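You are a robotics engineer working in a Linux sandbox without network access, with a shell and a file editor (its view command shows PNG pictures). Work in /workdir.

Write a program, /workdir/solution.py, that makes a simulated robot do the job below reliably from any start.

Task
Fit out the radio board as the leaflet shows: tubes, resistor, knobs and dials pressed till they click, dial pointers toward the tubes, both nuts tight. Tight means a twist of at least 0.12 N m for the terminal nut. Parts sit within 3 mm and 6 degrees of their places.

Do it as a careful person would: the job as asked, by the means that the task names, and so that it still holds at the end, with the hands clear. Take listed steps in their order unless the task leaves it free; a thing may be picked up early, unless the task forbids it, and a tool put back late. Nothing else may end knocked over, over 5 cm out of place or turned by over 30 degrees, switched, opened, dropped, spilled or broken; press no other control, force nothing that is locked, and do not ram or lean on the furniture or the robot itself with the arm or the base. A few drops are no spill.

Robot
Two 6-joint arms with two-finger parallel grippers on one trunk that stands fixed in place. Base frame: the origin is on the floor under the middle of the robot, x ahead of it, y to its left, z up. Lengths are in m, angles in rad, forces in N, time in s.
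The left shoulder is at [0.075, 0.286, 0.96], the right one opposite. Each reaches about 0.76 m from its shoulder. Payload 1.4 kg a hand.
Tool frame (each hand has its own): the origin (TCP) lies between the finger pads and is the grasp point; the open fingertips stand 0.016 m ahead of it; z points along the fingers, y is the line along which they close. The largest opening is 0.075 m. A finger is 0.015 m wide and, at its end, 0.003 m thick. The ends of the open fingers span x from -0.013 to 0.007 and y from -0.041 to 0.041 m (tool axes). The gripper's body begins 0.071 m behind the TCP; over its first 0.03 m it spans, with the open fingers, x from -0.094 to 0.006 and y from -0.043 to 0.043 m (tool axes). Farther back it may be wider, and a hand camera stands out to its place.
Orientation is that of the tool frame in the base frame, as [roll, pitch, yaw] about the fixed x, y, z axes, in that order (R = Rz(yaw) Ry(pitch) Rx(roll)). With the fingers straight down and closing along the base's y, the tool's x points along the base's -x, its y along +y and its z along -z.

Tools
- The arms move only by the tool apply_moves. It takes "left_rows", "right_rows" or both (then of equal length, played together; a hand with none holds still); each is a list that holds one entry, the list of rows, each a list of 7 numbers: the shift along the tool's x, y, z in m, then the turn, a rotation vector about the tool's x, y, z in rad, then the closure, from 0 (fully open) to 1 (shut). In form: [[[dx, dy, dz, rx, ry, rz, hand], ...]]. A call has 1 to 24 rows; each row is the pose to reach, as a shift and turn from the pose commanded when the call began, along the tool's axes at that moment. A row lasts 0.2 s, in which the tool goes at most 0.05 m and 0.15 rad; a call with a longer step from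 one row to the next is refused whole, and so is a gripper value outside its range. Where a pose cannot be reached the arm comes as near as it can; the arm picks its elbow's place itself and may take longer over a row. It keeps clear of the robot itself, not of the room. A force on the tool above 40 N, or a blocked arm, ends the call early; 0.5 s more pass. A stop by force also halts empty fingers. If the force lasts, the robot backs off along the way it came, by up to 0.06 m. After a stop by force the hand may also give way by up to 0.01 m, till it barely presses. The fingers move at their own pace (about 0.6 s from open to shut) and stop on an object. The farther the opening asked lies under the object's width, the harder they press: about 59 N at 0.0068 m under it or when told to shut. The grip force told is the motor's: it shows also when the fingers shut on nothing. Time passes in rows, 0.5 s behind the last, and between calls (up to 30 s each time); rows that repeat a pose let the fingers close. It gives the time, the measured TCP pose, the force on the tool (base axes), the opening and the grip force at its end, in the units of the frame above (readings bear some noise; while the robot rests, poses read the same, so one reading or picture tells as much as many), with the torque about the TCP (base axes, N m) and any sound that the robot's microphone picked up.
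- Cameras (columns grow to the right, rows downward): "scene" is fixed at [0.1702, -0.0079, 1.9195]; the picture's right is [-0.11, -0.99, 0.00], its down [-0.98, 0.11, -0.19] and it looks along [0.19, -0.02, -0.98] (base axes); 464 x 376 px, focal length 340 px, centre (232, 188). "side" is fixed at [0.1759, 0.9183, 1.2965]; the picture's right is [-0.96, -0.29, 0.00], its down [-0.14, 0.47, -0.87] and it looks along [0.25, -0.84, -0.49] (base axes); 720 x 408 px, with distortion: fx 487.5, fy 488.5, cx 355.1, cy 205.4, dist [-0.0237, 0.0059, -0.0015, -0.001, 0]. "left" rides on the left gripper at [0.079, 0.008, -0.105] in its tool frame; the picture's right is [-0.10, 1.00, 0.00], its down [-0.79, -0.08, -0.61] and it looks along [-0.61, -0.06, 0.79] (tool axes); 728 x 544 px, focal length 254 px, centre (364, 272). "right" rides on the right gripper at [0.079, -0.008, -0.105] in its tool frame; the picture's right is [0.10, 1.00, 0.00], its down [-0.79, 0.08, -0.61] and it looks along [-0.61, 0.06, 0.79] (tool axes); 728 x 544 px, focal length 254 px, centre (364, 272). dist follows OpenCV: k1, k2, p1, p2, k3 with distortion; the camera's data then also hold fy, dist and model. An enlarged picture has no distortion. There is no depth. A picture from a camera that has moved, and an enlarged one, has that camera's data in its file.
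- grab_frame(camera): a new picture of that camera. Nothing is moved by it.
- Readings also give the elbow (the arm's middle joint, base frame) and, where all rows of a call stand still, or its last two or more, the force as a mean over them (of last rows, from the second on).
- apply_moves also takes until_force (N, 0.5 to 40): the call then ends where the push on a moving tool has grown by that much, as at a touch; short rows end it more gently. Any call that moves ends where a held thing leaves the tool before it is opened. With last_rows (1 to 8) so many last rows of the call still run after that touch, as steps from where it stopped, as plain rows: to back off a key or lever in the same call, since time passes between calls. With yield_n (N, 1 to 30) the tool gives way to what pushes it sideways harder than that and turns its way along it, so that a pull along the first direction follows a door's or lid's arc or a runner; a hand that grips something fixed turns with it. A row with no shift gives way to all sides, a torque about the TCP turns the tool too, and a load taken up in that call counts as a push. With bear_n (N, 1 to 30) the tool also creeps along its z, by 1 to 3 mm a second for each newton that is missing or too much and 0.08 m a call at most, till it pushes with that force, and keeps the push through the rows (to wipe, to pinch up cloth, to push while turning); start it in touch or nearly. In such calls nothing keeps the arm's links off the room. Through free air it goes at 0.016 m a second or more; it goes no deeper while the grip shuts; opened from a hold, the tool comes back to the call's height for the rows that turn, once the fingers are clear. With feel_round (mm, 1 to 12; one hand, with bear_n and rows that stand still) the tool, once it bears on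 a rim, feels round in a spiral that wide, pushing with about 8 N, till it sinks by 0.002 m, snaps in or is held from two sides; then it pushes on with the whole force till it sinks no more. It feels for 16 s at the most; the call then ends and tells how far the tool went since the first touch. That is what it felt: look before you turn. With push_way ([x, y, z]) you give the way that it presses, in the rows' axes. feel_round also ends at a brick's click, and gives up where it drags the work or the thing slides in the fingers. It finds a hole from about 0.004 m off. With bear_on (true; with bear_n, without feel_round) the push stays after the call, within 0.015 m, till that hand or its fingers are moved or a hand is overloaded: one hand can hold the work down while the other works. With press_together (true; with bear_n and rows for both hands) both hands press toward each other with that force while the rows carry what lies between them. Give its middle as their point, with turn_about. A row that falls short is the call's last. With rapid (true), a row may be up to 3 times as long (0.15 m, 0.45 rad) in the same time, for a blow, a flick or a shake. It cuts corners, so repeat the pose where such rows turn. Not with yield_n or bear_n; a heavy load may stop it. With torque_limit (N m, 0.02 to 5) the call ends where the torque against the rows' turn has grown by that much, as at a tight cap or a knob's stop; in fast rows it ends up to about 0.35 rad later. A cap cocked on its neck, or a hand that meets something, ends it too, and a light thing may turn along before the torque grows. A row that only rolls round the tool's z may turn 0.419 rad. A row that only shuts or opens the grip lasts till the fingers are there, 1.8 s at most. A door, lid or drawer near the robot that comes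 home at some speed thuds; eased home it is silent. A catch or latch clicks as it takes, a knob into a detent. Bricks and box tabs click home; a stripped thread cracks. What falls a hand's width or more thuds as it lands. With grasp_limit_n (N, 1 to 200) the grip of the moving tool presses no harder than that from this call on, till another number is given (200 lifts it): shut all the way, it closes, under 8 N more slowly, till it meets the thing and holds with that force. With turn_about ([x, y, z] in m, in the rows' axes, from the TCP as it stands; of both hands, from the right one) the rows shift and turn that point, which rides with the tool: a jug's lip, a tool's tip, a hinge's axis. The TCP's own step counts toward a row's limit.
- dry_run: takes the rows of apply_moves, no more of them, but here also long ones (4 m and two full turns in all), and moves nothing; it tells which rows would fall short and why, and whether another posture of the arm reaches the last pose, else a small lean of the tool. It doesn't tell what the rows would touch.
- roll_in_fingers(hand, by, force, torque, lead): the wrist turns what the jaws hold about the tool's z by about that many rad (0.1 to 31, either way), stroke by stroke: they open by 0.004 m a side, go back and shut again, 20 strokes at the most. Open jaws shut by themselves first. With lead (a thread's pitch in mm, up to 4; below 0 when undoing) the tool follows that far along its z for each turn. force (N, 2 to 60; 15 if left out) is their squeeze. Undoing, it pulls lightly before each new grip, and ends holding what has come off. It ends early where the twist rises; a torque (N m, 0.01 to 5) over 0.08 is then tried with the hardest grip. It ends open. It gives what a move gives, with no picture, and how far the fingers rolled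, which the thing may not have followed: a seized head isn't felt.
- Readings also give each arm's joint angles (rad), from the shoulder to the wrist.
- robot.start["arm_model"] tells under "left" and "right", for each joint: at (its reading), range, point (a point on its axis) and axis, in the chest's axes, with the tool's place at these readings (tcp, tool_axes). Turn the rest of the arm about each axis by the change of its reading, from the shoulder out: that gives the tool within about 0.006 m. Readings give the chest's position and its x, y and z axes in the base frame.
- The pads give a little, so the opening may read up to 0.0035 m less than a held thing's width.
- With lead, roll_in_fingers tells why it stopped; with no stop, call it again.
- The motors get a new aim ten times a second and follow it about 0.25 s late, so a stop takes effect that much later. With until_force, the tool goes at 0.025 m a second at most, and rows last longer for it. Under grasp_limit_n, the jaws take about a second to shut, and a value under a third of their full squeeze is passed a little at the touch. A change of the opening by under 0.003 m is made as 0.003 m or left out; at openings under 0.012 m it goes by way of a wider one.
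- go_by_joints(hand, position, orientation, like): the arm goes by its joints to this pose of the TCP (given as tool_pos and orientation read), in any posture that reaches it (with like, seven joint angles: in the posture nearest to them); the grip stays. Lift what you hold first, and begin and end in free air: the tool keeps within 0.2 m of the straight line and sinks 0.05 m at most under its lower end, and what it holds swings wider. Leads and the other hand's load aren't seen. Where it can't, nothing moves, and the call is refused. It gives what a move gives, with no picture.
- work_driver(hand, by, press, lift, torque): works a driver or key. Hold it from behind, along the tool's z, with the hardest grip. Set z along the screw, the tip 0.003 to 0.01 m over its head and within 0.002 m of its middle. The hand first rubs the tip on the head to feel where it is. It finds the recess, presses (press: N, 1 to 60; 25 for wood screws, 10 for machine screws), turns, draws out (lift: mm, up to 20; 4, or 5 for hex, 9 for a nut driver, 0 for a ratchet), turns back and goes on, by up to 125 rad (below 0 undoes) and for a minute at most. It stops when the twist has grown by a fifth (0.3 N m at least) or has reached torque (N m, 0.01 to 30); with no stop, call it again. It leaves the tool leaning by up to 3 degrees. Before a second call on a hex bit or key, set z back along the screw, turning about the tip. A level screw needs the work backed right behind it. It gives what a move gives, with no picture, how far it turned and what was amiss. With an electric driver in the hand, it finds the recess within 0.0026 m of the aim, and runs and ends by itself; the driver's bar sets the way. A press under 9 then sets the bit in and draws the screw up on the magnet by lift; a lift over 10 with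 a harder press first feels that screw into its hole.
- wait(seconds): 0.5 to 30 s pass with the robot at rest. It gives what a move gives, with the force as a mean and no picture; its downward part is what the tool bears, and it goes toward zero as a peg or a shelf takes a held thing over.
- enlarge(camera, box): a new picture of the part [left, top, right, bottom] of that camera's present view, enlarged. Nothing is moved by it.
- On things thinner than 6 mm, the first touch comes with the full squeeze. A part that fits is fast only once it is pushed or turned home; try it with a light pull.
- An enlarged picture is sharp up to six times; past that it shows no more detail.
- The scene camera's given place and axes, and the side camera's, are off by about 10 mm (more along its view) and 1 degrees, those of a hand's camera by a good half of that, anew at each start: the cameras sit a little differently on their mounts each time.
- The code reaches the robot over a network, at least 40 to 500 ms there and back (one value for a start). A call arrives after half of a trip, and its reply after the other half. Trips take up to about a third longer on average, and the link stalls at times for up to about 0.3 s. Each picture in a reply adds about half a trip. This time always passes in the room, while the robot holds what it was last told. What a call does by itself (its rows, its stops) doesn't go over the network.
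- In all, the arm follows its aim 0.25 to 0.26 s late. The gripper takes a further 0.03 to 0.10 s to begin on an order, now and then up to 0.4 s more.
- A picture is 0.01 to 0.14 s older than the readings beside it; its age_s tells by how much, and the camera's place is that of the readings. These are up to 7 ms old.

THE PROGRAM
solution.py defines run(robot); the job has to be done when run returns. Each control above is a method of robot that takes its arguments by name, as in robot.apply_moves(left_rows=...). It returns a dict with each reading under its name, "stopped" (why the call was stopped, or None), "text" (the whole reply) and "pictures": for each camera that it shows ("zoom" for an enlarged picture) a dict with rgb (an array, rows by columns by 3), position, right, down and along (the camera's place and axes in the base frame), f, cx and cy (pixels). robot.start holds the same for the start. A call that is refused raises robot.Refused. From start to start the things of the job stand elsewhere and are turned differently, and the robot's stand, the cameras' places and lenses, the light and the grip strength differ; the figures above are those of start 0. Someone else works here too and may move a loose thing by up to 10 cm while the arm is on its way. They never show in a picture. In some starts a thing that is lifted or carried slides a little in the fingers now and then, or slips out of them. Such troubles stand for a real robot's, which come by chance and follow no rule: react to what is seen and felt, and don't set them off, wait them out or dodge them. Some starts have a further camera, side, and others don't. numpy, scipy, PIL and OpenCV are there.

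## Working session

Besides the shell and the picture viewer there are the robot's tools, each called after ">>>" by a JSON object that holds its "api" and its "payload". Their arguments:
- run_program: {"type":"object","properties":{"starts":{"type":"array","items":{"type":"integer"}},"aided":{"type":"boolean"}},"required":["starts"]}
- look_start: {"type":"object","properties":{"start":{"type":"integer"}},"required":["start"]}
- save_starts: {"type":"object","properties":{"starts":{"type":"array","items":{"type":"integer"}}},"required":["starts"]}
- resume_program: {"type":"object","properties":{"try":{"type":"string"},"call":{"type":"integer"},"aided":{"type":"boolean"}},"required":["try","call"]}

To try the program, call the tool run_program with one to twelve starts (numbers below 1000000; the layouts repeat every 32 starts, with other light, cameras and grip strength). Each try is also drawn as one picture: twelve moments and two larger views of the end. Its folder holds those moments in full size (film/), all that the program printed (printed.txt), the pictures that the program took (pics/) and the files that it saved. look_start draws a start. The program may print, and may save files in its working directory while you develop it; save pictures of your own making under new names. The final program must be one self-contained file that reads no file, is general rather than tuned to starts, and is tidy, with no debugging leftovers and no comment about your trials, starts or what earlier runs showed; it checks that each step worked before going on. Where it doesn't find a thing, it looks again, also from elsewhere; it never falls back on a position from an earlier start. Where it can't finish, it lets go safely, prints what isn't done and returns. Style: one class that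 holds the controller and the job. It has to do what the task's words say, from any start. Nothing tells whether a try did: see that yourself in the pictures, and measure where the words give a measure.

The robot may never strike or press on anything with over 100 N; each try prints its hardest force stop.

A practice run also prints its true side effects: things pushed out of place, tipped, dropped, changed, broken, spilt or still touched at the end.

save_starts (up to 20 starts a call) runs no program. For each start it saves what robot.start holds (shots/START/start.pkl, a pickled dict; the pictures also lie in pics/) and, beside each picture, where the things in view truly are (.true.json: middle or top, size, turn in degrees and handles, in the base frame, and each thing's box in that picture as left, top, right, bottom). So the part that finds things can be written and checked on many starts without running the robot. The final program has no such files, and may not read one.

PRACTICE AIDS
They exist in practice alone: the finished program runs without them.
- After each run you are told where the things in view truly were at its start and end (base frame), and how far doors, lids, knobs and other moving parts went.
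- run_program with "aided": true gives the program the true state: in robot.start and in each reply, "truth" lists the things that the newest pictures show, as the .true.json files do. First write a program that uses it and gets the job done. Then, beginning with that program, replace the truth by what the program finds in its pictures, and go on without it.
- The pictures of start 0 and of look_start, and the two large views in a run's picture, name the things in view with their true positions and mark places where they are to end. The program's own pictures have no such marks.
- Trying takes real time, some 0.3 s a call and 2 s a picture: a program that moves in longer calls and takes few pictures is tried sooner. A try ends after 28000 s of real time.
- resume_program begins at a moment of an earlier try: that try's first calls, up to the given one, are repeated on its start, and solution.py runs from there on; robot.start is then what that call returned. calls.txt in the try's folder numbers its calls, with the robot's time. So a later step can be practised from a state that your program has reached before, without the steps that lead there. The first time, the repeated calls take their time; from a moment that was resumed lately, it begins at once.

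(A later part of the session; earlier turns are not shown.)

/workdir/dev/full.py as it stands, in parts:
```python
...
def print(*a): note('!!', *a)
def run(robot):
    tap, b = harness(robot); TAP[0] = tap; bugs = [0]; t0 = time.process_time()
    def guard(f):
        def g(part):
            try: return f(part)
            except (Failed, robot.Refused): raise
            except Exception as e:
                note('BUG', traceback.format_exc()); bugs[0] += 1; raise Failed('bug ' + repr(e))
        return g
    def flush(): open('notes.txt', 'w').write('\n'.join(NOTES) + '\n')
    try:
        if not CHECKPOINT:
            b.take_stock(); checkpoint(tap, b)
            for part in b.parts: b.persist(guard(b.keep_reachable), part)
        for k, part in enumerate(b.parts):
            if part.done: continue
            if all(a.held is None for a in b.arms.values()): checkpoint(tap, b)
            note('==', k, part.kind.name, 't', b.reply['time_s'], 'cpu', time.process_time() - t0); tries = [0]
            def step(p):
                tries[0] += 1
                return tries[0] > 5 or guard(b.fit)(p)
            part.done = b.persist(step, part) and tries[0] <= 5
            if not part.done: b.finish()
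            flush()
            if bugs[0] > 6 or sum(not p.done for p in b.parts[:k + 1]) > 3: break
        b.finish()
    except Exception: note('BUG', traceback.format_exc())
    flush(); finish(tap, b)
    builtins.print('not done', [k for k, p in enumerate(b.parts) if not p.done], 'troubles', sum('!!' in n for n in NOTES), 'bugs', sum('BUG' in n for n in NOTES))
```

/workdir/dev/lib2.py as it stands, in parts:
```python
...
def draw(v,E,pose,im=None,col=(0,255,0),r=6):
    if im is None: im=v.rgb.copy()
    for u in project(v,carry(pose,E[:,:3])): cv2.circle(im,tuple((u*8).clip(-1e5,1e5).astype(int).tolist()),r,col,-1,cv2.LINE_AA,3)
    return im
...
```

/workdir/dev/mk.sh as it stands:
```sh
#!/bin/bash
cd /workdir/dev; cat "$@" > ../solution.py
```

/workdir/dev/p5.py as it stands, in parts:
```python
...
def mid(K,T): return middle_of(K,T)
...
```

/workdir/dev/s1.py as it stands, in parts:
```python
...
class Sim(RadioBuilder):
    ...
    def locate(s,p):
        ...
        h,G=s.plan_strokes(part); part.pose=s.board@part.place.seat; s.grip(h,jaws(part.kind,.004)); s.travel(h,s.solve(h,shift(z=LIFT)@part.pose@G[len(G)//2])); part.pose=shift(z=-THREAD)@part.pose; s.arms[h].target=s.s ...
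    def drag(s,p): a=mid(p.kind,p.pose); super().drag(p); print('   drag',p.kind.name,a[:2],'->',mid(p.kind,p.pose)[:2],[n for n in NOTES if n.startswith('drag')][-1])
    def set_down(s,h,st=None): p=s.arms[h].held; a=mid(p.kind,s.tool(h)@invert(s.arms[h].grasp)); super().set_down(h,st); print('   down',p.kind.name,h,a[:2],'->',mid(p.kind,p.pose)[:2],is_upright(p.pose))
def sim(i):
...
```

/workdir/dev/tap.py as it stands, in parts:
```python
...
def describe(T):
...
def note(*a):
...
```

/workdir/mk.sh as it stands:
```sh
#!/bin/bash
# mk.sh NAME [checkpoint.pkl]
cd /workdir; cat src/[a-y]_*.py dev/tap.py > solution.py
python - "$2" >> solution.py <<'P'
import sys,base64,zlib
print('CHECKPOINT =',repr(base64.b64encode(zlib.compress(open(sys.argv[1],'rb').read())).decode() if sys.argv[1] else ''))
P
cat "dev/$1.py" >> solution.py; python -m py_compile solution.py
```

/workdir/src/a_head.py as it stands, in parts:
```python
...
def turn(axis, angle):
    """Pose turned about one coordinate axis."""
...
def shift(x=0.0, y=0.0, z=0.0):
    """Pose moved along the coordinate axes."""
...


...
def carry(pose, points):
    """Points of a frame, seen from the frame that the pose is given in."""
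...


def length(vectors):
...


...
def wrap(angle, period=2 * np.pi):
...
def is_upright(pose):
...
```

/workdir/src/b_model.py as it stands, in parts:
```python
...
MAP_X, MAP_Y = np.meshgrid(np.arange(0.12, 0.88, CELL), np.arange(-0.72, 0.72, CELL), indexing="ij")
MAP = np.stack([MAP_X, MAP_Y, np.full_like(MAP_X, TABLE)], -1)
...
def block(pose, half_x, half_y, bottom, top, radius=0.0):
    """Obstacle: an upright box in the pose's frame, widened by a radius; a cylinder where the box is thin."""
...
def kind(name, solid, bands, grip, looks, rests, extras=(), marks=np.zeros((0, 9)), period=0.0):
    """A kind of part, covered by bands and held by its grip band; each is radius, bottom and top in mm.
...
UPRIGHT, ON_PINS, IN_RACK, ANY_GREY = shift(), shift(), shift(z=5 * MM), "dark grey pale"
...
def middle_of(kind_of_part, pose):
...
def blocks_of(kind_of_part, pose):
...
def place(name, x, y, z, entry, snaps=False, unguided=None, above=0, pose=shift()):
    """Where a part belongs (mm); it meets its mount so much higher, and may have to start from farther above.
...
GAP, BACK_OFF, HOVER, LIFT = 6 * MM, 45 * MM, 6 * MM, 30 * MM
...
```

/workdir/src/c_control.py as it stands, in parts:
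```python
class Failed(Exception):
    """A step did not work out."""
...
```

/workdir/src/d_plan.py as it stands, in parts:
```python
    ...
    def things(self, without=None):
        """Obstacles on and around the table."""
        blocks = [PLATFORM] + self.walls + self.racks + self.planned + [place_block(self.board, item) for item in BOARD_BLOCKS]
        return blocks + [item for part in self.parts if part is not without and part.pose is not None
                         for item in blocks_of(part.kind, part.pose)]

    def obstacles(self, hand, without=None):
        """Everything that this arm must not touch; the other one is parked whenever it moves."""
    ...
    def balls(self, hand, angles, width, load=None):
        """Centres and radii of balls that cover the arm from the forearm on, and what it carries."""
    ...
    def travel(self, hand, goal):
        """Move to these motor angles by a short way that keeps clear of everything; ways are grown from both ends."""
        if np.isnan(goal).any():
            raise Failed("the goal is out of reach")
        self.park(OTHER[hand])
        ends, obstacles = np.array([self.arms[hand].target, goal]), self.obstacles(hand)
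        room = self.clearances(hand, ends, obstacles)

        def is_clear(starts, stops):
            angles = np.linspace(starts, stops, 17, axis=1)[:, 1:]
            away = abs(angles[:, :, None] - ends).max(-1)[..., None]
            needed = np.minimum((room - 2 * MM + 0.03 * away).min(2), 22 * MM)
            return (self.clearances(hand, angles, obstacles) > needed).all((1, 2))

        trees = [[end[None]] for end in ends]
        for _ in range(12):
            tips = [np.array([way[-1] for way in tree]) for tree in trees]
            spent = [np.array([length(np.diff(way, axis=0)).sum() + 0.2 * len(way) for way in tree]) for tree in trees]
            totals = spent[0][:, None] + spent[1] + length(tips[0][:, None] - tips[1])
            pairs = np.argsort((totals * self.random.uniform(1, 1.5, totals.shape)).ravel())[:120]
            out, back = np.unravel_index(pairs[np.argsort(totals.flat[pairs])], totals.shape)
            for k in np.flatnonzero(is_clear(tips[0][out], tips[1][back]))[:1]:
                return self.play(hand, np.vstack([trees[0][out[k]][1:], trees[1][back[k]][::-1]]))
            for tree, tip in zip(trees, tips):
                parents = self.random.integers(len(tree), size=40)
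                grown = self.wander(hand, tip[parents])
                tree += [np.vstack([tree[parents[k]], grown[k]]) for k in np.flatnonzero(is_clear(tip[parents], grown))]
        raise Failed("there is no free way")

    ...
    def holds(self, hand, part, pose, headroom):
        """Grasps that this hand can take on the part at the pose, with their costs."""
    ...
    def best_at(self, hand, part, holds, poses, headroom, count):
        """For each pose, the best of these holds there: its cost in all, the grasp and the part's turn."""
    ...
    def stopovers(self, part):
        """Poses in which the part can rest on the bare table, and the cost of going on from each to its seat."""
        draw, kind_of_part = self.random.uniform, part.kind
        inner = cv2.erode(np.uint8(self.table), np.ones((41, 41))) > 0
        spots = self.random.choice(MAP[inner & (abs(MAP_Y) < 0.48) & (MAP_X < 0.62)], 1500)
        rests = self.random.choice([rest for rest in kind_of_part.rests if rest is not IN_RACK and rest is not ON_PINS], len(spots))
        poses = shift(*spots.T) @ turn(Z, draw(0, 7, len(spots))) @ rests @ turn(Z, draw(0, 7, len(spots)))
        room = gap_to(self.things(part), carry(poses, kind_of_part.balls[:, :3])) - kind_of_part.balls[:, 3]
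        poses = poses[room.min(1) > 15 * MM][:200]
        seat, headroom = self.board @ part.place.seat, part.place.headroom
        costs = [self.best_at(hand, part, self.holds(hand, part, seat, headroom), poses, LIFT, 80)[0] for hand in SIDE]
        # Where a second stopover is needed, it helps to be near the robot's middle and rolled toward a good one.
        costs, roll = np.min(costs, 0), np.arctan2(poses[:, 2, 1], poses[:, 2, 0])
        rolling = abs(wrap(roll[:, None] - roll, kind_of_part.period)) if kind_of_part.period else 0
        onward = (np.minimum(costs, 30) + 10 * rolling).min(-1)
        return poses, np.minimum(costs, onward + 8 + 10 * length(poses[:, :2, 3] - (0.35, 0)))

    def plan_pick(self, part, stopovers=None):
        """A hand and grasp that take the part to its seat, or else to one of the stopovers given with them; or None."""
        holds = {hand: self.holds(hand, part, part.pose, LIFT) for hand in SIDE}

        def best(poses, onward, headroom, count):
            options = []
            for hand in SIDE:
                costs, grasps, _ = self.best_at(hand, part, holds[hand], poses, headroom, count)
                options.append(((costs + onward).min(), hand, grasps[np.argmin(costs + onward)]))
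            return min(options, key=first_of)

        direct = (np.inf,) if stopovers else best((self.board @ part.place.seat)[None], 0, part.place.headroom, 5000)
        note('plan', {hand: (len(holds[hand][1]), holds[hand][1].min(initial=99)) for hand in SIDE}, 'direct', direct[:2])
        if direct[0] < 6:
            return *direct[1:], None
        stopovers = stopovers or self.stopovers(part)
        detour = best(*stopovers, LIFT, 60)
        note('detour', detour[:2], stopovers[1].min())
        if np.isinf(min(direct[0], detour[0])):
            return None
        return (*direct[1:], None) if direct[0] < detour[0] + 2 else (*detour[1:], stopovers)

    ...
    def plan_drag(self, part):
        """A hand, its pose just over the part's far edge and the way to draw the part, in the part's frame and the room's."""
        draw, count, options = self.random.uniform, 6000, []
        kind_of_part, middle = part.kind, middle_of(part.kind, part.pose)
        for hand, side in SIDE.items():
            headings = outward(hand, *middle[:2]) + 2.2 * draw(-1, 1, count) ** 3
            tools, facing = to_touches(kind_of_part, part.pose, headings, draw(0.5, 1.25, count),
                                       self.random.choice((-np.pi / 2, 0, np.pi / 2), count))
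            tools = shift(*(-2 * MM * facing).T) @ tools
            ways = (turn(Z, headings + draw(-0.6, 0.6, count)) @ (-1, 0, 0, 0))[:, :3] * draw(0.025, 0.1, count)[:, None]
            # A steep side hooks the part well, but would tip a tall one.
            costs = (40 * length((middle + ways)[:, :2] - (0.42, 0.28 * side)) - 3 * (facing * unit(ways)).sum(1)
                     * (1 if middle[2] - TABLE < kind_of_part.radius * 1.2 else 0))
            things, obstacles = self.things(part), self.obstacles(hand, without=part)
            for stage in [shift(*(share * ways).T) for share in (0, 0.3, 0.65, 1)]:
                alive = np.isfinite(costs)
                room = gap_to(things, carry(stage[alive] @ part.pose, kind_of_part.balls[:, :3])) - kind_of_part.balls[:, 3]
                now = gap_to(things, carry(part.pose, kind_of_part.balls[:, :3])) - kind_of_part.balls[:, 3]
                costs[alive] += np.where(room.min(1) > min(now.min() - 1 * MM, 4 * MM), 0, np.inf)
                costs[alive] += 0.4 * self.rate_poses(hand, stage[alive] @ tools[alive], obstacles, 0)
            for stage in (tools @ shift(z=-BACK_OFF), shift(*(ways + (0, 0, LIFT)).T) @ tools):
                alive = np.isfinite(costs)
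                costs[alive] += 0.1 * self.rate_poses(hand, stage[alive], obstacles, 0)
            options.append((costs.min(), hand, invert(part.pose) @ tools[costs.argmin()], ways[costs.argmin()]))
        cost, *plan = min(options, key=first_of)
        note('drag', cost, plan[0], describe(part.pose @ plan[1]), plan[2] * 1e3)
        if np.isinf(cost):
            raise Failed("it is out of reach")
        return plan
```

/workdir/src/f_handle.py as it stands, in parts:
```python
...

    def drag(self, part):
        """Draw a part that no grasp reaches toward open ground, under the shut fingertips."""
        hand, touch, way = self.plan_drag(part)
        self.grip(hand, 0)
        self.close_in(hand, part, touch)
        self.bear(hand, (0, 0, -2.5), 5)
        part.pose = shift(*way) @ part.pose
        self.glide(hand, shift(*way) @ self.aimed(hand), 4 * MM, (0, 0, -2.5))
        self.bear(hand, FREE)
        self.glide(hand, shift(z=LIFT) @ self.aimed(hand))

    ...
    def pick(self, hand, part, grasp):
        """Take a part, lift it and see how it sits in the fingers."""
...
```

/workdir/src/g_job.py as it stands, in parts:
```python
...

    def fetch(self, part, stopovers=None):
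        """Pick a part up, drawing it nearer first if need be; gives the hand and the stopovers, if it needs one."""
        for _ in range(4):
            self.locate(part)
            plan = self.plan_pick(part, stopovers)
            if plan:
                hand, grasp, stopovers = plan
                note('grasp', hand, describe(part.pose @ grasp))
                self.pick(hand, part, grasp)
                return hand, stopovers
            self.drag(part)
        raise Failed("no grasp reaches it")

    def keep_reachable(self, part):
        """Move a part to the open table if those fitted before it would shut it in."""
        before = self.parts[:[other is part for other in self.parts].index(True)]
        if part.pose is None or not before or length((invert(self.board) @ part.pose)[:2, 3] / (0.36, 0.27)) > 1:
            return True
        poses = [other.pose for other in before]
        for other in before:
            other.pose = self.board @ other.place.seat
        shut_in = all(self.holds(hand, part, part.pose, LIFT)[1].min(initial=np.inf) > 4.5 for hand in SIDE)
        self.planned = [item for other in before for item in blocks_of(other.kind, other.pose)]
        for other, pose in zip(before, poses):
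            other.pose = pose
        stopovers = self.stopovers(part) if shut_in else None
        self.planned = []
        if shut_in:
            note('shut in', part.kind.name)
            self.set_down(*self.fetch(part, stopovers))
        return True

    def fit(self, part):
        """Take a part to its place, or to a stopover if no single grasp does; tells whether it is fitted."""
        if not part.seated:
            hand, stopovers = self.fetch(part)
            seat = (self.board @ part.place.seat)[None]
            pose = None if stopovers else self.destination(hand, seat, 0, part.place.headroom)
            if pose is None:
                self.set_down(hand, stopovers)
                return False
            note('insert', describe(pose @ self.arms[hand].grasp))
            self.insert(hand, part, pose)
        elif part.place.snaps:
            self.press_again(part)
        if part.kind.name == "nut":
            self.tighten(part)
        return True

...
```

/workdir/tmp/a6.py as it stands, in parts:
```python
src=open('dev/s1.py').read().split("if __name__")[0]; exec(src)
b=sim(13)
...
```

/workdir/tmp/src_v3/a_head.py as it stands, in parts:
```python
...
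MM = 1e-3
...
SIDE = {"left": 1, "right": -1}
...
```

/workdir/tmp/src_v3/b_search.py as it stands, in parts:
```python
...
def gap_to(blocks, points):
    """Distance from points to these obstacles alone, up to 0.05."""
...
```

```bash
cd /workdir && cp -r src tmp/src_v4 && python - <<'E'
import re
p='src/d_plan.py'; s=open(p).read()
old=s[s.index("        # Where a second stopover is needed"):s.index("    def plan_pick")]
new='''        # Where a second stopover is needed, it helps to lie near a good one and much like it.
        costs, roll = np.min(costs, 0), np.arctan2(poses[:, 2, 1], poses[:, 2, 0])
        apart = 3 * length(poses[:, None, :3, 2] - poses[:, :3, 2]) + 10 * length(poses[:, None, :3, 3] - poses[:, :3, 3])
        if kind_of_part.period:
            apart += 10 * abs(wrap(roll[:, None] - roll, kind_of_part.period))
        return poses, np.minimum(costs, 8 + (np.minimum(costs, 30) + apart).min(1))

'''
s=s.replace(old,new)
s=s.replace('''        """A hand, its pose just over the part's far edge and the way to draw the part, in the part's frame and the room's."""''','''        """A hand, its pose at the part's far edge (in the part's frame) and the way to draw the part; or None."""''')
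s=s.replace('''        if np.isinf(cost):
            raise Failed("it is out of reach")
        return plan
''','''        return plan if np.isfinite(cost) else None
''')
open(p,'w').write(s)
p='src/f_handle.py'; s=open(p).read()
s=s.replace('''    def drag(self, part):
        """Draw a part that no grasp reaches toward open ground, under the shut fingertips."""
        hand, touch, way = self.plan_drag(part)
''','''    def drag(self, part, hand, touch, way):
        """Draw a part that no grasp reaches toward open ground, under the shut fingertips."""
''')
open(p,'w').write(s)
p='src/g_job.py'; s=open(p).read()
old=s[s.index("    def fetch"):s.index("    def keep_reachable")]
new='''    def fetch(self, part, stopovers=None):
        """Pick a part up, drawing it out first if need be; gives the hand and the stopovers, if it needs one."""
        for _ in range(5):
            self.locate(part)
            plan = self.plan_pick(part, stopovers)
            if plan:
                hand, grasp, stopovers = plan
                note('grasp', hand, describe(part.pose @ grasp))
                self.pick(hand, part, grasp)
                return hand, stopovers
            plan = self.plan_drag(part)
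            if plan:
                self.drag(part, *plan)
            elif stopovers:
                break
            else:
                self.make_room(part)
        raise Failed("no grasp reaches it")

    def move_aside(self, part, reserved):
        """Put a part on the open table, clear of these obstacles."""
        self.reserved = reserved
        stopovers, self.reserved = self.stopovers(part), []
        self.set_down(*self.fetch(part, stopovers))

    def make_room(self, part):
        """Move the loose part aside that is most in the way of reaching this one."""
        middle = middle_of(part.kind, part.pose)
        loose = {length(middle_of(other.kind, other.pose) - middle): other for other in self.parts
                 if other is not part and other.pose is not None and not other.seated}
        if min(loose, default=1) > 0.16:
            raise Failed("it is out of reach")
        self.move_aside(loose[min(loose)], [block(shift(*middle), 0, 0, -0.1, 0.1, 0.16)])

'''
s=s.replace(old,new)
old=s[s.index("        self.planned = [item for other"):s.index("    def fit(")]
new='''        reserved = [item for other in before for item in blocks_of(other.kind, other.pose)]
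        for other, pose in zip(before, poses):
            other.pose = pose
        if shut_in:
            note('shut in', part.kind.name)
            self.move_aside(part, reserved)
        return True

'''
s=s.replace(old,new)
open(p,'w').write(s)
for p in ('src/c_control.py','src/d_plan.py'):
    s=open(p).read().replace('self.planned','self.reserved'); open(p,'w').write(s)
p='dev/s1.py'; s=open(p).read()
s=s.replace("def drag(s,p): a=mid(p.kind,p.pose); super().drag(p)","def drag(s,p,*k): a=mid(p.kind,p.pose); super().drag(p,*k)")
open(p,'w').write(s)
p='dev/full.py'; s=open(p).read().replace("tries[0] > 5","tries[0] > 7").replace("tries[0] <= 5","tries[0] <= 7"); open(p,'w').write(s)
E
export OMP_NUM_THREADS=1 && (timeout 560 python dev/s1.py 11 13 2 > tmp/o1.txt 2>&1 &  timeout 560 python dev/s1.py 5 1 0 > tmp/o2.txt 2>&1; wait); cut -c1-200 tmp/o1.txt tmp/o2.txt
```

```text
START 11 [ 0.36 -0.03  1.57]
   drag resistor [ 0.21 -0.19] -> [ 0.24 -0.27] drag 6.37 right lean 37 to 82 cam 37 tilt 0 [32.0 -72.6 0.0]
   down resistor right [ 0.24 -0.27] -> [ 0.34 -0.39] False
   down amber tube left [0.66 0.3 ] -> [0.54 0.44] False
   down amber tube left [0.53 0.45] -> [0.55 0.04] False
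   down amber tube right [0.55 0.04] -> [0.51 0.04] True
   down red coil right [ 0.51 -0.26] -> [0.52 0.03] False
   down red coil right [0.52 0.03] -> [0.57 0.01] False
   down red coil left [0.57 0.01] -> [0.53 0.11] False
   time 32
START 13 [ 0.54  0.03 -1.54]
   drag silvered tube [0.7  0.15] -> [0.68 0.23] drag 10.19 left lean 61 to -45 cam 0 tilt -61 [-20.0 76.5 0.0]
   drag silvered tube [0.68 0.23] -> [0.64 0.25] drag 7.21 left lean 37 to -6 cam 0 tilt -37 [-39.5 21.3 0.0]
   down silvered tube left [0.64 0.25] -> [0.4  0.14] False
   drag silvered tube [0.79 0.39] -> [0.72 0.38] drag 12.02 left lean 59 to -2 cam 0 tilt 59 [-63.2 -17.9 0.0]
   down silvered tube left [0.72 0.38] -> [0.41 0.46] False
   down silvered tube left [0.48 0.52] -> [ 0.4  -0.11] False
   down amber tube left [0.5  0.27] -> [0.42 0.45] False
   drag resistor [ 0.58 -0.36] -> [ 0.49 -0.32] drag 1.37 right lean 33 to -36 cam 33 tilt 0 [-88.0 43.5 0.0]
   drag nut [ 0.76 -0.4 ] -> [ 0.71 -0.35] drag 11.99 right lean 55 to -30 cam 0 tilt 55 [-57.3 50.3 0.0]
   down nut right [ 0.71 -0.35] -> [ 0.41 -0.19] True
   down knob right [ 0.48 -0.4 ] -> [ 0.4  -0.06] True
   down dial right [ 0.4  -0.35] -> [ 0.4  -0.18] True
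   drag nut [ 0.43 -0.46] -> [ 0.36 -0.41] drag 5.72 right lean 59 to -50 cam 0 tilt -59 [-68.7 44.9 0.0]
   time 42
START 2 [ 0.46 -0.06 -1.58]
   drag silvered tube [0.73 0.23] -> [0.69 0.24] drag 9.55 left lean 51 to -7 cam 0 tilt 51 [-47.8 13.0 0.0]
   down silvered tube left [0.69 0.24] -> [0.44 0.36] False
   down silvered tube left [0.44 0.36] -> [0.57 0.47] False
   down silvered tube left [0.72 0.42] -> [0.34 0.25] False
   down amber tube left [0.49 0.45] -> [0.37 0.48] False
   time 27
START 5 [ 0.31 -0.05  1.7 ]
   down silvered tube left [0.33 0.38] -> [0.3  0.42] False
   down silvered tube left [0.3  0.42] -> [0.34 0.47] False
   down silvered tube left [0.64 0.34] -> [0.55 0.45] False
   down silvered tube left [0.55 0.45] -> [0.32 0.4 ] False
   down resistor right [ 0.32 -0.31] -> [ 0.53 -0.22] False
   time 28
START 1 [ 0.48 -0.02 -1.61]
   down silvered tube left [0.65 0.07] -> [0.35 0.47] False
   drag silvered tube [0.71 0.35] -> [0.67 0.34] drag 8.63 left lean 38 to 3 cam 0 tilt -38 [-38.8 -8.7 0.0]
   down can left [0.64 0.19] -> [0.43 0.21] True
   down silvered tube left [0.67 0.34] -> [0.35 0.44] False
silvered tube: there is no free way
silvered tube: there is no free way
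silvered tube: there is no free way
   down silvered tube right [0.34 0.27] -> [0.35 0.16] False
   down knob right [ 0.44 -0.49] -> [ 0.42 -0.42] True
   drag dial [ 0.74 -0.48] -> [ 0.69 -0.4 ] drag 11.87 right lean 63 to -37 cam 0 tilt -63 [-43.6 76.5 0.0]
   time 37
START 0 [ 0.43 -0.05 -1.57]
   down silvered tube left [0.29 0.22] -> [0.31 0.24] False
   down silvered tube right [0.26 0.03] -> [ 0.34 -0.28] False
   down amber tube left [0.66 0.36] -> [0.43 0.47] False
   down dial right [ 0.41 -0.51] -> [ 0.48 -0.38] True
   time 26
```

```bash
cd /workdir && cat tmp/a4.py; grep -n -B6 -A6 'no free' tmp/notes1.txt | head -60; grep -v '^ ' tmp/notes1.txt | sed -n 1,60p | cut -c1-150
```

```text
src=open('dev/s1.py').read().split("if __name__")[0]; exec(src)
i=int(sys.argv[1]); b=sim(i); tr=b.travel
def travel(h,goal):
    try: tr(h,goal)
    except Failed:
        st=b.arms[h].target; O=b.obstacles(h); print(h,'start',st,b.tool(h,st)[:3,3],describe(b.tool(h,st)),'\ngoal',goal,b.tool(h,goal)[:3,3],describe(b.tool(h,goal)))
        c=b.clearances(h,np.linspace(st,goal,12),O); print(c.min(1)*1e3,c.argmin(1)); b.travel=None; del b.travel
        pickle.dump((h,st,goal,O,b.arms[h].held and b.arms[h].held.kind.name,b.arms[h].grasp,b.arms[h].width,b.arms[h].errors),open(f'tmp/way{i}.pkl','wb')); sys.exit()
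b.travel=travel
for p in b.parts: b.persist(b.keep_reachable,p)
for p in b.parts: b.persist(b.fit,p)
== 0 silvered tube
view left 0.20 53.56
plan l:(917 0.89) r:(0 99.00) direct (inf left)
detour (13.97 left) 0.00
grasp left lean 38 to -5 cam 27 tilt -24
gripped 38.20
destination 12.64
view left 0.17 54.10
plan l:(2032 0.05) r:(0 99.00) direct (0.26 left)
grasp left lean 22 to -76 cam -22 tilt -2
gripped 38.20
destination 0.05
insert lean 64 to -42 cam 64 tilt 0
== 1 silvered tube
view left 0.18 49.12
plan l:(913 1.14) r:(0 99.00) direct (inf left)
detour (inf left) 0.01
drag 8.63 left lean 38 to 3 cam 0 tilt -38 [-38.8 -8.7 0.0]
view left 0.18 54.15
plan l:(1278 0.49) r:(0 99.00) direct (inf left)
detour (inf left) 0.01
drag inf left lean 63 to 4 cam 0 tilt 63 [-73.1 -17.1 0.0]
view left 0.18 56.05
plan l:(572 0.01) r:(0 99.00) direct (inf)
detour (0.05 left) 0.01
grasp left lean 35 to -21 cam 35 tilt 0
gripped 49.00
destination 0.01
view left 0.17 55.60
plan l:(1367 0.47) r:(0 99.00) direct (inf left)
detour (3.53 left) 0.01
grasp left lean 38 to -38 cam 35 tilt 13
gripped 38.20
destination 2.55
view left 0.17 54.34
plan l:(2078 0.07) r:(0 99.00) direct (0.24 left)
grasp left lean 25 to -78 cam -25 tilt -1
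gripped 38.20
destination 0.06
insert lean 61 to 25 cam 61 tilt 0
== 2 silvered tube
view left 0.18 52.85
plan l:(1881 0.16) r:(0 99.00) direct (4.01 left)
grasp left lean 18 to 138 cam -17 tilt -5
gripped 38.20
destination 0.49
insert lean 68 to -2 cam 68 tilt -0
== 3 silvered tube
view left 0.17 54.44
plan l:(1678 0.16) r:(984 1.79) direct (3.78 right)
grasp right lean 28 to 59 cam 14 tilt 24
gripped 38.20
destination 1.61
insert lean 70 to 85 cam -70 tilt -0
destination 12.45
destination 3.17
destination 2.29
view right 0.17 50.56
plan l:(2056 0.35) r:(1949 0.66) direct (1.23 left)
grasp left lean 30 to 61 cam -25 tilt 15
```

```bash
cd /workdir && export OMP_NUM_THREADS=1 && python tmp/a4.py 1 | cut -c1-200 | tail -8; cat > tmp/a7.py <<'E'
src=open('dev/s1.py').read().split("if __name__")[0]; exec(src)
b=sim(1); p=b.parts[1]; p.pose=shift(-.039,-.009)@p.pose
H=b.holds('left',p,p.pose,LIFT); print(len(H[1]))
for r in range(3):
  t=time.time(); P,c=b.stopovers(p); print('stop',time.time()-t,len(P),(c<6).sum(),sum(is_upright(T) for T in P))
  for n in (60,300,1500):
    t=time.time(); k=b.best_at('left',p,H,P,LIFT,n)[0]; print(n,np.isfinite(k).sum(),(k+c).min(),time.time()-t)
print([describe(p.pose@g) for g in H[0][:6]], p.pose[:3,2])
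E
python tmp/a7.py
```

```text
   down silvered tube left [0.65 0.07] -> [0.35 0.47] False
   drag silvered tube [0.71 0.35] -> [0.67 0.34] drag 8.63 left lean 38 to 3 cam 0 tilt -38 [-38.8 -8.7 0.0]
   down can left [0.64 0.19] -> [0.43 0.21] True
   down silvered tube left [0.67 0.34] -> [0.35 0.44] False
right start [1.09 1.22 0.68 0.75 0.02 1.08] [0.32 0.26 0.8 ] lean 28 to 59 cam 14 tilt 24 
goal [-0.08  1.07  1.34  0.75 -1.23  1.55] [ 0.53 -0.17  0.86] lean 70 to 85 cam -70 tilt -0
[ 21.1  -12.69 -20.18 -23.63 -26.8  -26.01 -26.06 -20.92 -13.07 -21.8   -4.1    4.19] [59 64 65 64 64 64 64 64 64 64 64 64]
1313
stop 0.7132411003112793 144 126 123
60 6 3.2745786658934297 0.022712230682373047
300 7 2.3715384192059425 0.05489850044250488
1500 7 1.8085861907986258 0.317169189453125
stop 0.7350842952728271 127 118 110
60 5 2.90158688198573 0.020929336547851562
300 5 2.1946911573080605 0.05004310607910156
1500 5 1.7394854890953582 0.24233555793762207
stop 0.6687822341918945 128 109 105
60 2 14.144086399208085 0.019620895385742188
300 3 4.685824994409781 0.04676008224487305
1500 3 3.5955843520485478 0.18686318397521973
['lean 31 to -26 cam 25 tilt 16', 'lean 50 to -34 cam 41 tilt 23', 'lean 36 to -36 cam 33 tilt 13', 'lean 45 to -38 cam 40 tilt 17', 'lean 45 to -36 cam 39 tilt 18', 'lean 26 to -42 cam -25 tilt -7'] [ 0.55 -0.83  0.07]
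```

```bash
cd /workdir && python - <<'E'
p='src/d_plan.py'; s=open(p).read()
s=s.replace("        for _ in range(12):\n            tips","        for attempt in range(16):\n            tips")
s=s.replace("(totals * self.random.uniform(1, 1.5, totals.shape)).ravel()","(totals * self.random.random(totals.shape) ** (attempt / 5) ** 2).ravel()")
old=s[s.index("        draw, kind_of_part = self.random.uniform, part.kind\n        inner"):s.index("        seat, headroom = self.board @ part.place.seat, part.place.headroom\n        costs = [self.best_at")]
new='''        draw, kind_of_part, found = self.random.uniform, part.kind, []
        inner = cv2.erode(np.uint8(self.table), np.ones((41, 41))) > 0
        for rest in [rest for rest in kind_of_part.rests if rest is not IN_RACK and rest is not ON_PINS]:
            spots = self.random.choice(MAP[inner & (abs(MAP_Y) < 0.48) & (MAP_X < 0.62)], 12000)
            poses = shift(*spots.T) @ turn(Z, draw(0, 7, len(spots))) @ rest @ turn(Z, draw(0, 7, len(spots)))
            room = gap_to(self.things(part), carry(poses, kind_of_part.balls[:, :3])) - kind_of_part.balls[:, 3]
            found.append(poses[room.min(1) > 15 * MM][:120 if is_upright(rest) else 400])
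        poses = np.concatenate(found)
'''
s=s.replace(old,new)
s=s.replace("poses, LIFT, 80)[0] for hand in SIDE]","poses, LIFT, 120)[0] for hand in SIDE]").replace("detour = best(*stopovers, LIFT, 60)","detour = best(*stopovers, LIFT, 120)")
open(p,'w').write(s)
E
export OMP_NUM_THREADS=1 && (timeout 570 python dev/s1.py 1 16 11 13 3 4 2 0 > tmp/o1.txt 2>&1 &  timeout 570 python dev/s1.py 5 6 7 8 9 10 12 14 19 > tmp/o2.txt 2>&1; wait); cut -c1-100 tmp/o1.txt tmp/o2.txt | sed 's/silvered tube/silv/'
```

```text
START 1 [ 0.48 -0.02 -1.61]
   down silv left [0.65 0.07] -> [0.35 0.18] False
   down silv left [0.71 0.35] -> [0.36 0.47] False
   drag dial [ 0.74 -0.48] -> [ 0.69 -0.42] drag 12.22 right lean 63 to -38 cam 0 tilt -63 [-42.3 59
   down dial right [ 0.69 -0.42] -> [ 0.42 -0.42] True
   time 27
START 16 [ 0.31  0.01 -1.6 ]
   down silv left [0.53 0.2 ] -> [0.34 0.44] False
   strokes left 12 lean 34 to -84 cam 34 tilt 0
   down nut right [ 0.27 -0.43] -> [ 0.48 -0.08] True
   strokes left 12 lean 6 to -129 cam -6 tilt 0
   drag knob [ 0.37 -0.49] -> [ 0.38 -0.39] drag 3.15 right lean 29 to -82 cam 0 tilt -29 [4.5 97.6 
   time 24
START 11 [ 0.36 -0.03  1.57]
   drag resistor [ 0.21 -0.19] -> [ 0.27 -0.26] drag 5.10 right lean 42 to 161 cam 0 tilt -42 [61.9 
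   down resistor right [ 0.27 -0.26] -> [ 0.3  -0.34] False
   down amber tube left [0.66 0.3 ] -> [0.59 0.29] False
   down amber tube left [0.59 0.29] -> [0.56 0.36] False
   down red coil right [ 0.51 -0.26] -> [0.54 0.05] False
   down red coil left [0.54 0.05] -> [0.57 0.29] False
   down red coil left [0.57 0.29] -> [0.27 0.37] False
   time 34
START 13 [ 0.54  0.03 -1.54]
   down silv left [0.7  0.15] -> [ 0.39 -0.16] False
   drag silv [0.79 0.39] -> [0.73 0.35] drag 12.06 left lean 62 to 5 cam 0 tilt 62 [-59.8 -
   down silv left [0.73 0.35] -> [ 0.39 -0.14] False
   down silv left [0.48 0.52] -> [0.4  0.46] False
   down amber tube left [0.5  0.27] -> [ 0.39 -0.13] False
   drag resistor [ 0.58 -0.36] -> [ 0.5  -0.31] drag 1.50 right lean 30 to -38 cam 30 tilt 0 [-82.7 
   drag nut [ 0.76 -0.4 ] -> [ 0.71 -0.36] drag 11.98 right lean 54 to -29 cam 0 tilt 54 [-56.4 40.9
   down nut right [ 0.71 -0.36] -> [ 0.4  -0.09] True
   down knob right [ 0.48 -0.4 ] -> [0.4  0.15] True
   down dial right [ 0.4  -0.35] -> [ 0.4  -0.08] True
   drag nut [ 0.43 -0.46] -> [ 0.4  -0.39] drag 4.36 right lean 56 to -50 cam 0 tilt -56 [-34.1 68.9
   time 44
START 3 [ 0.39  0.02 -1.56]
   down silv left [0.3  0.47] -> [0.28 0.47] False
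   drag silv [0.2  0.31] -> [0.2  0.34] drag 7.69 left lean 29 to -83 cam 29 tilt 0 [7.5 28
   drag silv [0.2  0.34] -> [0.23 0.29] drag 7.06 left lean 31 to 89 cam 31 tilt -0 [26.0 -
   drag silv [0.23 0.29] -> [0.25 0.24] drag 5.86 left lean 29 to 90 cam 29 tilt -0 [23.9 -
   down amber tube left [0.56 0.17] -> [0.57 0.45] False
   time 31
START 4 [ 0.46  0.05 -1.39]
   down silv left [0.65 0.11] -> [ 0.35 -0.13] False
   down silv left [0.67 0.29] -> [ 0.35 -0.16] False
   down amber tube left [0.69 0.39] -> [0.35 0.46] False
   down red coil right [ 0.52 -0.21] -> [ 0.35 -0.17] False
   drag nut [ 0.79 -0.28] -> [ 0.74 -0.27] drag 13.26 right lean 62 to 10 cam 0 tilt -62 [-59.6 6.8 
   down dial right [ 0.39 -0.43] -> [ 0.5  -0.26] True
   time 30
START 2 [ 0.46 -0.06 -1.58]
   drag silv [0.73 0.23] -> [0.69 0.24] drag 9.53 left lean 52 to -9 cam 0 tilt 52 [-47.6 1
   down silv left [0.69 0.24] -> [0.58 0.46] False
   down silv left [0.72 0.42] -> [0.36 0.26] False
   down amber tube left [0.49 0.45] -> [0.37 0.47] True
   time 28
START 0 [ 0.43 -0.05 -1.57]
   down silv left [0.29 0.22] -> [0.54 0.46] False
   down silv left [0.26 0.03] -> [0.41 0.44] False
   down dial right [ 0.41 -0.51] -> [ 0.47 -0.38] True
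   time 24
START 5 [ 0.31 -0.05  1.7 ]
   down silv left [0.33 0.38] -> [0.31 0.32] False
   down silv left [0.64 0.34] -> [0.39 0.48] False
   down resistor right [ 0.32 -0.31] -> [ 0.52 -0.07] False
   down resistor right [ 0.52 -0.07] -> [ 0.42 -0.32] False
   time 29
START 6 [ 0.4  -0.01 -1.59]
   down amber tube left [0.24 0.05] -> [0.35 0.47] False
   down dial right [ 0.4  -0.47] -> [ 0.43 -0.27] True
   down dial right [ 0.64 -0.46] -> [ 0.42 -0.34] True
   time 27
START 7 [ 0.39 -0.03 -1.58]
   down silv left [0.32 0.29] -> [0.58 0.48] False
   down amber tube left [0.2  0.03] -> [0.29 0.45] False
   down dial right [ 0.7  -0.34] -> [ 0.34 -0.29] True
   time 29
START 8 [ 0.5   0.05 -1.56]
   down silv left [0.67 0.23] -> [ 0.36 -0.19] False
   drag silv [0.78 0.45] -> [0.69 0.41] drag 11.44 left lean 63 to 23 cam 0 tilt -63 [-86.0
   down silv left [0.69 0.41] -> [ 0.37 -0.2 ] False
   down amber tube left [0.32 0.21] -> [0.35 0.45] False
   time 30
START 9 [ 0.44 -0.05 -1.58]
   down amber tube left [0.59 0.02] -> [0.42 0.47] False
   down silv left [0.69 0.41] -> [0.32 0.18] False
   time 23
START 10 [ 0.48 -0.04 -1.63]
   down silv left [0.34 0.23] -> [0.35 0.2 ] False
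   drag amber tube [0.76 0.39] -> [0.68 0.34] drag 9.73 left lean 56 to 7 cam 0 tilt 56 [-77.0 -48.1
   down amber tube left [0.68 0.34] -> [0.45 0.38] False
   time 28
START 12 [ 0.48 -0.06 -1.58]
   down silv right [0.66 0.01] -> [ 0.4  -0.44] False
   down silv left [0.35 0.27] -> [0.35 0.32] False
   drag amber tube [0.77 0.39] -> [0.68 0.37] drag 9.73 left lean 54 to 7 cam 0 tilt -54 [-93.5 -23.
   down amber tube left [0.68 0.37] -> [0.47 0.47] False
   drag knob [ 0.79 -0.35] -> [ 0.69 -0.35] drag 11.04 right lean 59 to -18 cam 0 tilt 59 [-99.9 3.1
   time 29
START 14 [ 0.53  0.07 -1.54]
   down silv left [0.73 0.33] -> [0.34 0.47] False
   down silv left [0.61 0.58] -> [0.34 0.12] False
   down silv left [0.3  0.34] -> [0.44 0.47] False
   down amber tube left [0.39 0.37] -> [0.39 0.41] False
   drag can [0.79 0.44] -> [0.7 0.4] drag 12.54 left lean 70 to 11 cam 0 tilt -70 [-87.8 -45.1 0.0]
   down dial right [ 0.73 -0.36] -> [ 0.52 -0.24] True
   time 31
START 19 [ 0.49 -0.02 -1.61]
   down silv left [0.58 0.47] -> [0.41 0.22] False
   down silv left [0.47 0.49] -> [0.43 0.34] False
   down amber tube left [0.7 0.3] -> [0.36 0.35] False
   drag nut [ 0.78 -0.4 ] -> [ 0.68 -0.37] drag 10.35 right lean 54 to -7 cam 0 tilt 54 [-96.1 26.5 
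   down dial right [ 0.42 -0.48] -> [ 0.47 -0.28] True
   time 30
```

```bash
cd /workdir && ./mk.sh full
```

```text
(no output)
```

>>> {"api": "run_program", "payload": {"starts": [9,4]}}

```text
start 9: the program ran to its end; ended at 1521 s after 852 calls; force stops 0; side effects: none; picture: runs/026_start9/film.png
truly, at the start (base frame, m): radio board middle [0.435, -0.05, 0.762], turned -90.0 degrees; green coil middle [0.508, -0.512, 0.768], turned -30.0 degrees; red coil middle [0.687, -0.373, 0.768], turned -147.0 degrees; blue coil middle [0.385, -0.498, 0.768], turned -5.0 degrees; copper shield can middle [0.371, 0.264, 0.773], turned 154.0 degrees; copper shield can middle [0.397, 0.38, 0.773], turned -164.0 degrees; silvered amplifier tube middle [0.292, 0.369, 0.758], turned -163.0 degrees; silvered amplifier tube middle [0.617, 0.309, 0.758], turned -169.0 degrees; silvered amplifier tube middle [0.677, 0.213, 0.758], turned -39.0 degrees; amber detector tube middle [0.583, 0.022, 0.758], turned 89.0 degrees; silvered amplifier tube middle [0.68, 0.411, 0.758], turned -155.0 degrees; tuning dial middle [0.283, -0.235, 0.752], turned 107.0 degrees; tuning dial middle [0.392, -0.359, 0.752], turned -35.0 degrees; rheostat knob middle [0.341, -0.436, 0.75], turned -10.0 degrees; rheostat knob middle [0.28, -0.503, 0.75], turned 127.0 degrees; terminal nut middle [0.407, -0.434, 0.746], turned 113.0 degrees
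truly, at the end (base frame, m): radio board middle [0.434, -0.05, 0.762], turned -90.0 degrees; green coil middle [0.433, 0.055, 0.794], turned 92.0 degrees; red coil middle [0.434, -0.05, 0.794], turned -89.0 degrees; blue coil middle [0.435, -0.155, 0.794], turned 88.0 degrees; copper shield can middle [0.432, 0.055, 0.797], turned -138.0 degrees; copper shield can middle [0.435, -0.155, 0.797], turned 144.0 degrees; silvered amplifier tube middle [0.498, -0.19, 0.815], turned 115.0 degrees; silvered amplifier tube middle [0.497, 0.09, 0.815], turned 167.0 degrees; silvered amplifier tube middle [0.497, 0.02, 0.815], turned -167.0 degrees; amber detector tube middle [0.498, -0.12, 0.815], turned -179.0 degrees; silvered amplifier tube middle [0.498, -0.05, 0.815], turned -1.0 degrees; tuning dial middle [0.372, -0.1, 0.78], turned -90.0 degrees; tuning dial middle [0.371, 0.0, 0.78], turned -89.0 degrees; rheostat knob middle [0.363, 0.063, 0.778], turned 32.0 degrees; rheostat knob middle [0.364, -0.163, 0.778], turned -153.0 degrees; terminal nut middle [0.43, 0.118, 0.779], turned 129.0 degrees
not done [] troubles 2 bugs 0

start 4: the program ran to its end; ended at 1657 s after 1050 calls; force stops 0; side effects: none; picture: runs/026_start4/film.png
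truly, at the start (base frame, m): radio board middle [0.46, 0.048, 0.762], turned -80.0 degrees; green coil middle [0.49, -0.43, 0.768], turned 65.0 degrees; red coil middle [0.526, -0.203, 0.755], turned -86.0 degrees; blue coil middle [0.731, -0.296, 0.768], turned 170.0 degrees; copper shield can middle [0.429, 0.388, 0.773], turned 102.0 degrees; copper shield can middle [0.356, 0.333, 0.773], turned 6.0 degrees; silvered amplifier tube middle [0.477, 0.534, 0.758], turned -70.0 degrees; silvered amplifier tube middle [0.667, 0.289, 0.757], turned 68.0 degrees; silvered amplifier tube middle [0.647, 0.113, 0.758], turned 55.0 degrees; amber detector tube middle [0.69, 0.392, 0.758], turned -158.0 degrees; silvered amplifier tube middle [0.616, 0.577, 0.758], turned 19.0 degrees; tuning dial middle [0.471, -0.248, 0.752], turned -9.0 degrees; tuning dial middle [0.387, -0.433, 0.752], turned 43.0 degrees; rheostat knob middle [0.678, -0.068, 0.75], turned 5.0 degrees; rheostat knob middle [0.516, -0.343, 0.75], turned 58.0 degrees; terminal nut middle [0.791, -0.281, 0.746], turned 101.0 degrees
truly, at the end (base frame, m): radio board middle [0.46, 0.048, 0.762], turned -80.0 degrees; green coil middle [0.442, 0.151, 0.794], turned 98.0 degrees; red coil middle [0.46, 0.049, 0.794], turned 100.0 degrees; blue coil middle [0.479, -0.055, 0.794], turned 101.0 degrees; copper shield can middle [0.441, 0.151, 0.797], turned 176.0 degrees; copper shield can middle [0.477, -0.054, 0.797], turned -46.0 degrees; silvered amplifier tube middle [0.523, 0.06, 0.815], turned -147.0 degrees; silvered amplifier tube middle [0.51, 0.128, 0.815], turned 158.0 degrees; silvered amplifier tube middle [0.498, 0.197, 0.815], turned -159.0 degrees; amber detector tube middle [0.535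, -0.009, 0.815], turned -166.0 degrees; silvered amplifier tube middle [0.547, -0.078, 0.815], turned 163.0 degrees; tuning dial middle [0.39, 0.087, 0.78], turned -79.0 degrees; tuning dial middle [0.407, -0.012, 0.78], turned -80.0 degrees; rheostat knob middle [0.371, 0.147, 0.778], turned -5.0 degrees; rheostat knob middle [0.411, -0.075, 0.778], turned 98.0 degrees; terminal nut middle [0.365, 0.202, 0.779], turned 166.0 degrees
not done [] troubles 2 bugs 0
```

```bash
cd /workdir && ls runs/026_start9 | grep -v ck_ && grep -n '!!\|^[0-9]* ==' runs/026_start9/notes.txt runs/026_start4/notes.txt | cut -d/ -f2- | cut -c1-130; cat runs/026_start9/printed.txt | tail -5
```

```text
calls.txt
film
film.png
log.pkl
notes.txt
pics
printed.txt
solution.py
026_start9/notes.txt:39:90 == 0 silvered tube t 182.40 cpu 29.50
026_start9/notes.txt:65:122 == 1 silvered tube t 229.40 cpu 31.51
026_start9/notes.txt:94:154 == 2 silvered tube t 280.80 cpu 33.87
026_start9/notes.txt:107:170 !! silvered tube: stopped in row 4 (left hand): the held thing left the tool; the commanded pose is n
026_start9/notes.txt:117:191 !! silvered tube: it is no longer where it was
026_start9/notes.txt:143:234 == 3 silvered tube t 418.40 cpu 48.01
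026_start9/notes.txt:168:264 == 4 amber tube t 467.90 cpu 50.31
026_start9/notes.txt:195:298 == 5 green coil t 520.80 cpu 52.70
026_start9/notes.txt:234:341 == 6 red coil t 584.90 cpu 57.28
026_start9/notes.txt:270:380 == 7 blue coil t 640.60 cpu 61.58
026_start9/notes.txt:306:416 == 8 can t 690.30 cpu 65.44
026_start9/notes.txt:332:443 == 9 can t 732.30 cpu 68.06
026_start9/notes.txt:364:474 == 10 resistor t 777.30 cpu 70.49
026_start9/notes.txt:387:502 == 11 nut t 816.70 cpu 72.35
026_start9/notes.txt:445:616 == 12 nut t 1078.60 cpu 76.44
026_start9/notes.txt:512:731 == 13 knob t 1343.00 cpu 81.00
026_start9/notes.txt:535:761 == 14 knob t 1386.20 cpu 83.04
026_start9/notes.txt:564:792 == 15 dial t 1432.60 cpu 85.32
026_start9/notes.txt:587:820 == 16 dial t 1473.80 cpu 87.83
026_start4/notes.txt:25:69 == 0 silvered tube t 123.60 cpu 35.94
026_start4/notes.txt:63:123 == 1 silvered tube t 223.60 cpu 42.23
026_start4/notes.txt:121:198 == 2 silvered tube t 327.90 cpu 49.58
026_start4/notes.txt:144:229 == 3 silvered tube t 368.80 cpu 51.30
026_start4/notes.txt:168:261 == 4 amber tube t 411.30 cpu 53.12
026_start4/notes.txt:207:315 == 5 green coil t 489.80 cpu 58.39
026_start4/notes.txt:256:375 == 6 red coil t 571.00 cpu 66.44
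026_start4/notes.txt:328:466 == 7 blue coil t 699.50 cpu 81.72
026_start4/notes.txt:357:501 == 8 can t 744.60 cpu 86.28
026_start4/notes.txt:393:538 == 9 can t 795.50 cpu 89.13
026_start4/notes.txt:420:566 == 10 resistor t 831.40 cpu 91.72
026_start4/notes.txt:461:608 == 11 nut t 880.80 cpu 94.62
026_start4/notes.txt:538:750 == 12 nut t 1170.00 cpu 98.97
026_start4/notes.txt:546:760 !! nut: it is no longer where it was
026_start4/notes.txt:554:770 !! nut: it is no longer where it was
026_start4/notes.txt:633:905 == 13 knob t 1463.20 cpu 108.84
026_start4/notes.txt:657:938 == 14 knob t 1509.10 cpu 111.04
026_start4/notes.txt:683:968 == 15 dial t 1543.50 cpu 112.91
026_start4/notes.txt:714:1000 == 16 dial t 1585.90 cpu 115.80
not done [] troubles 2 bugs 0
```

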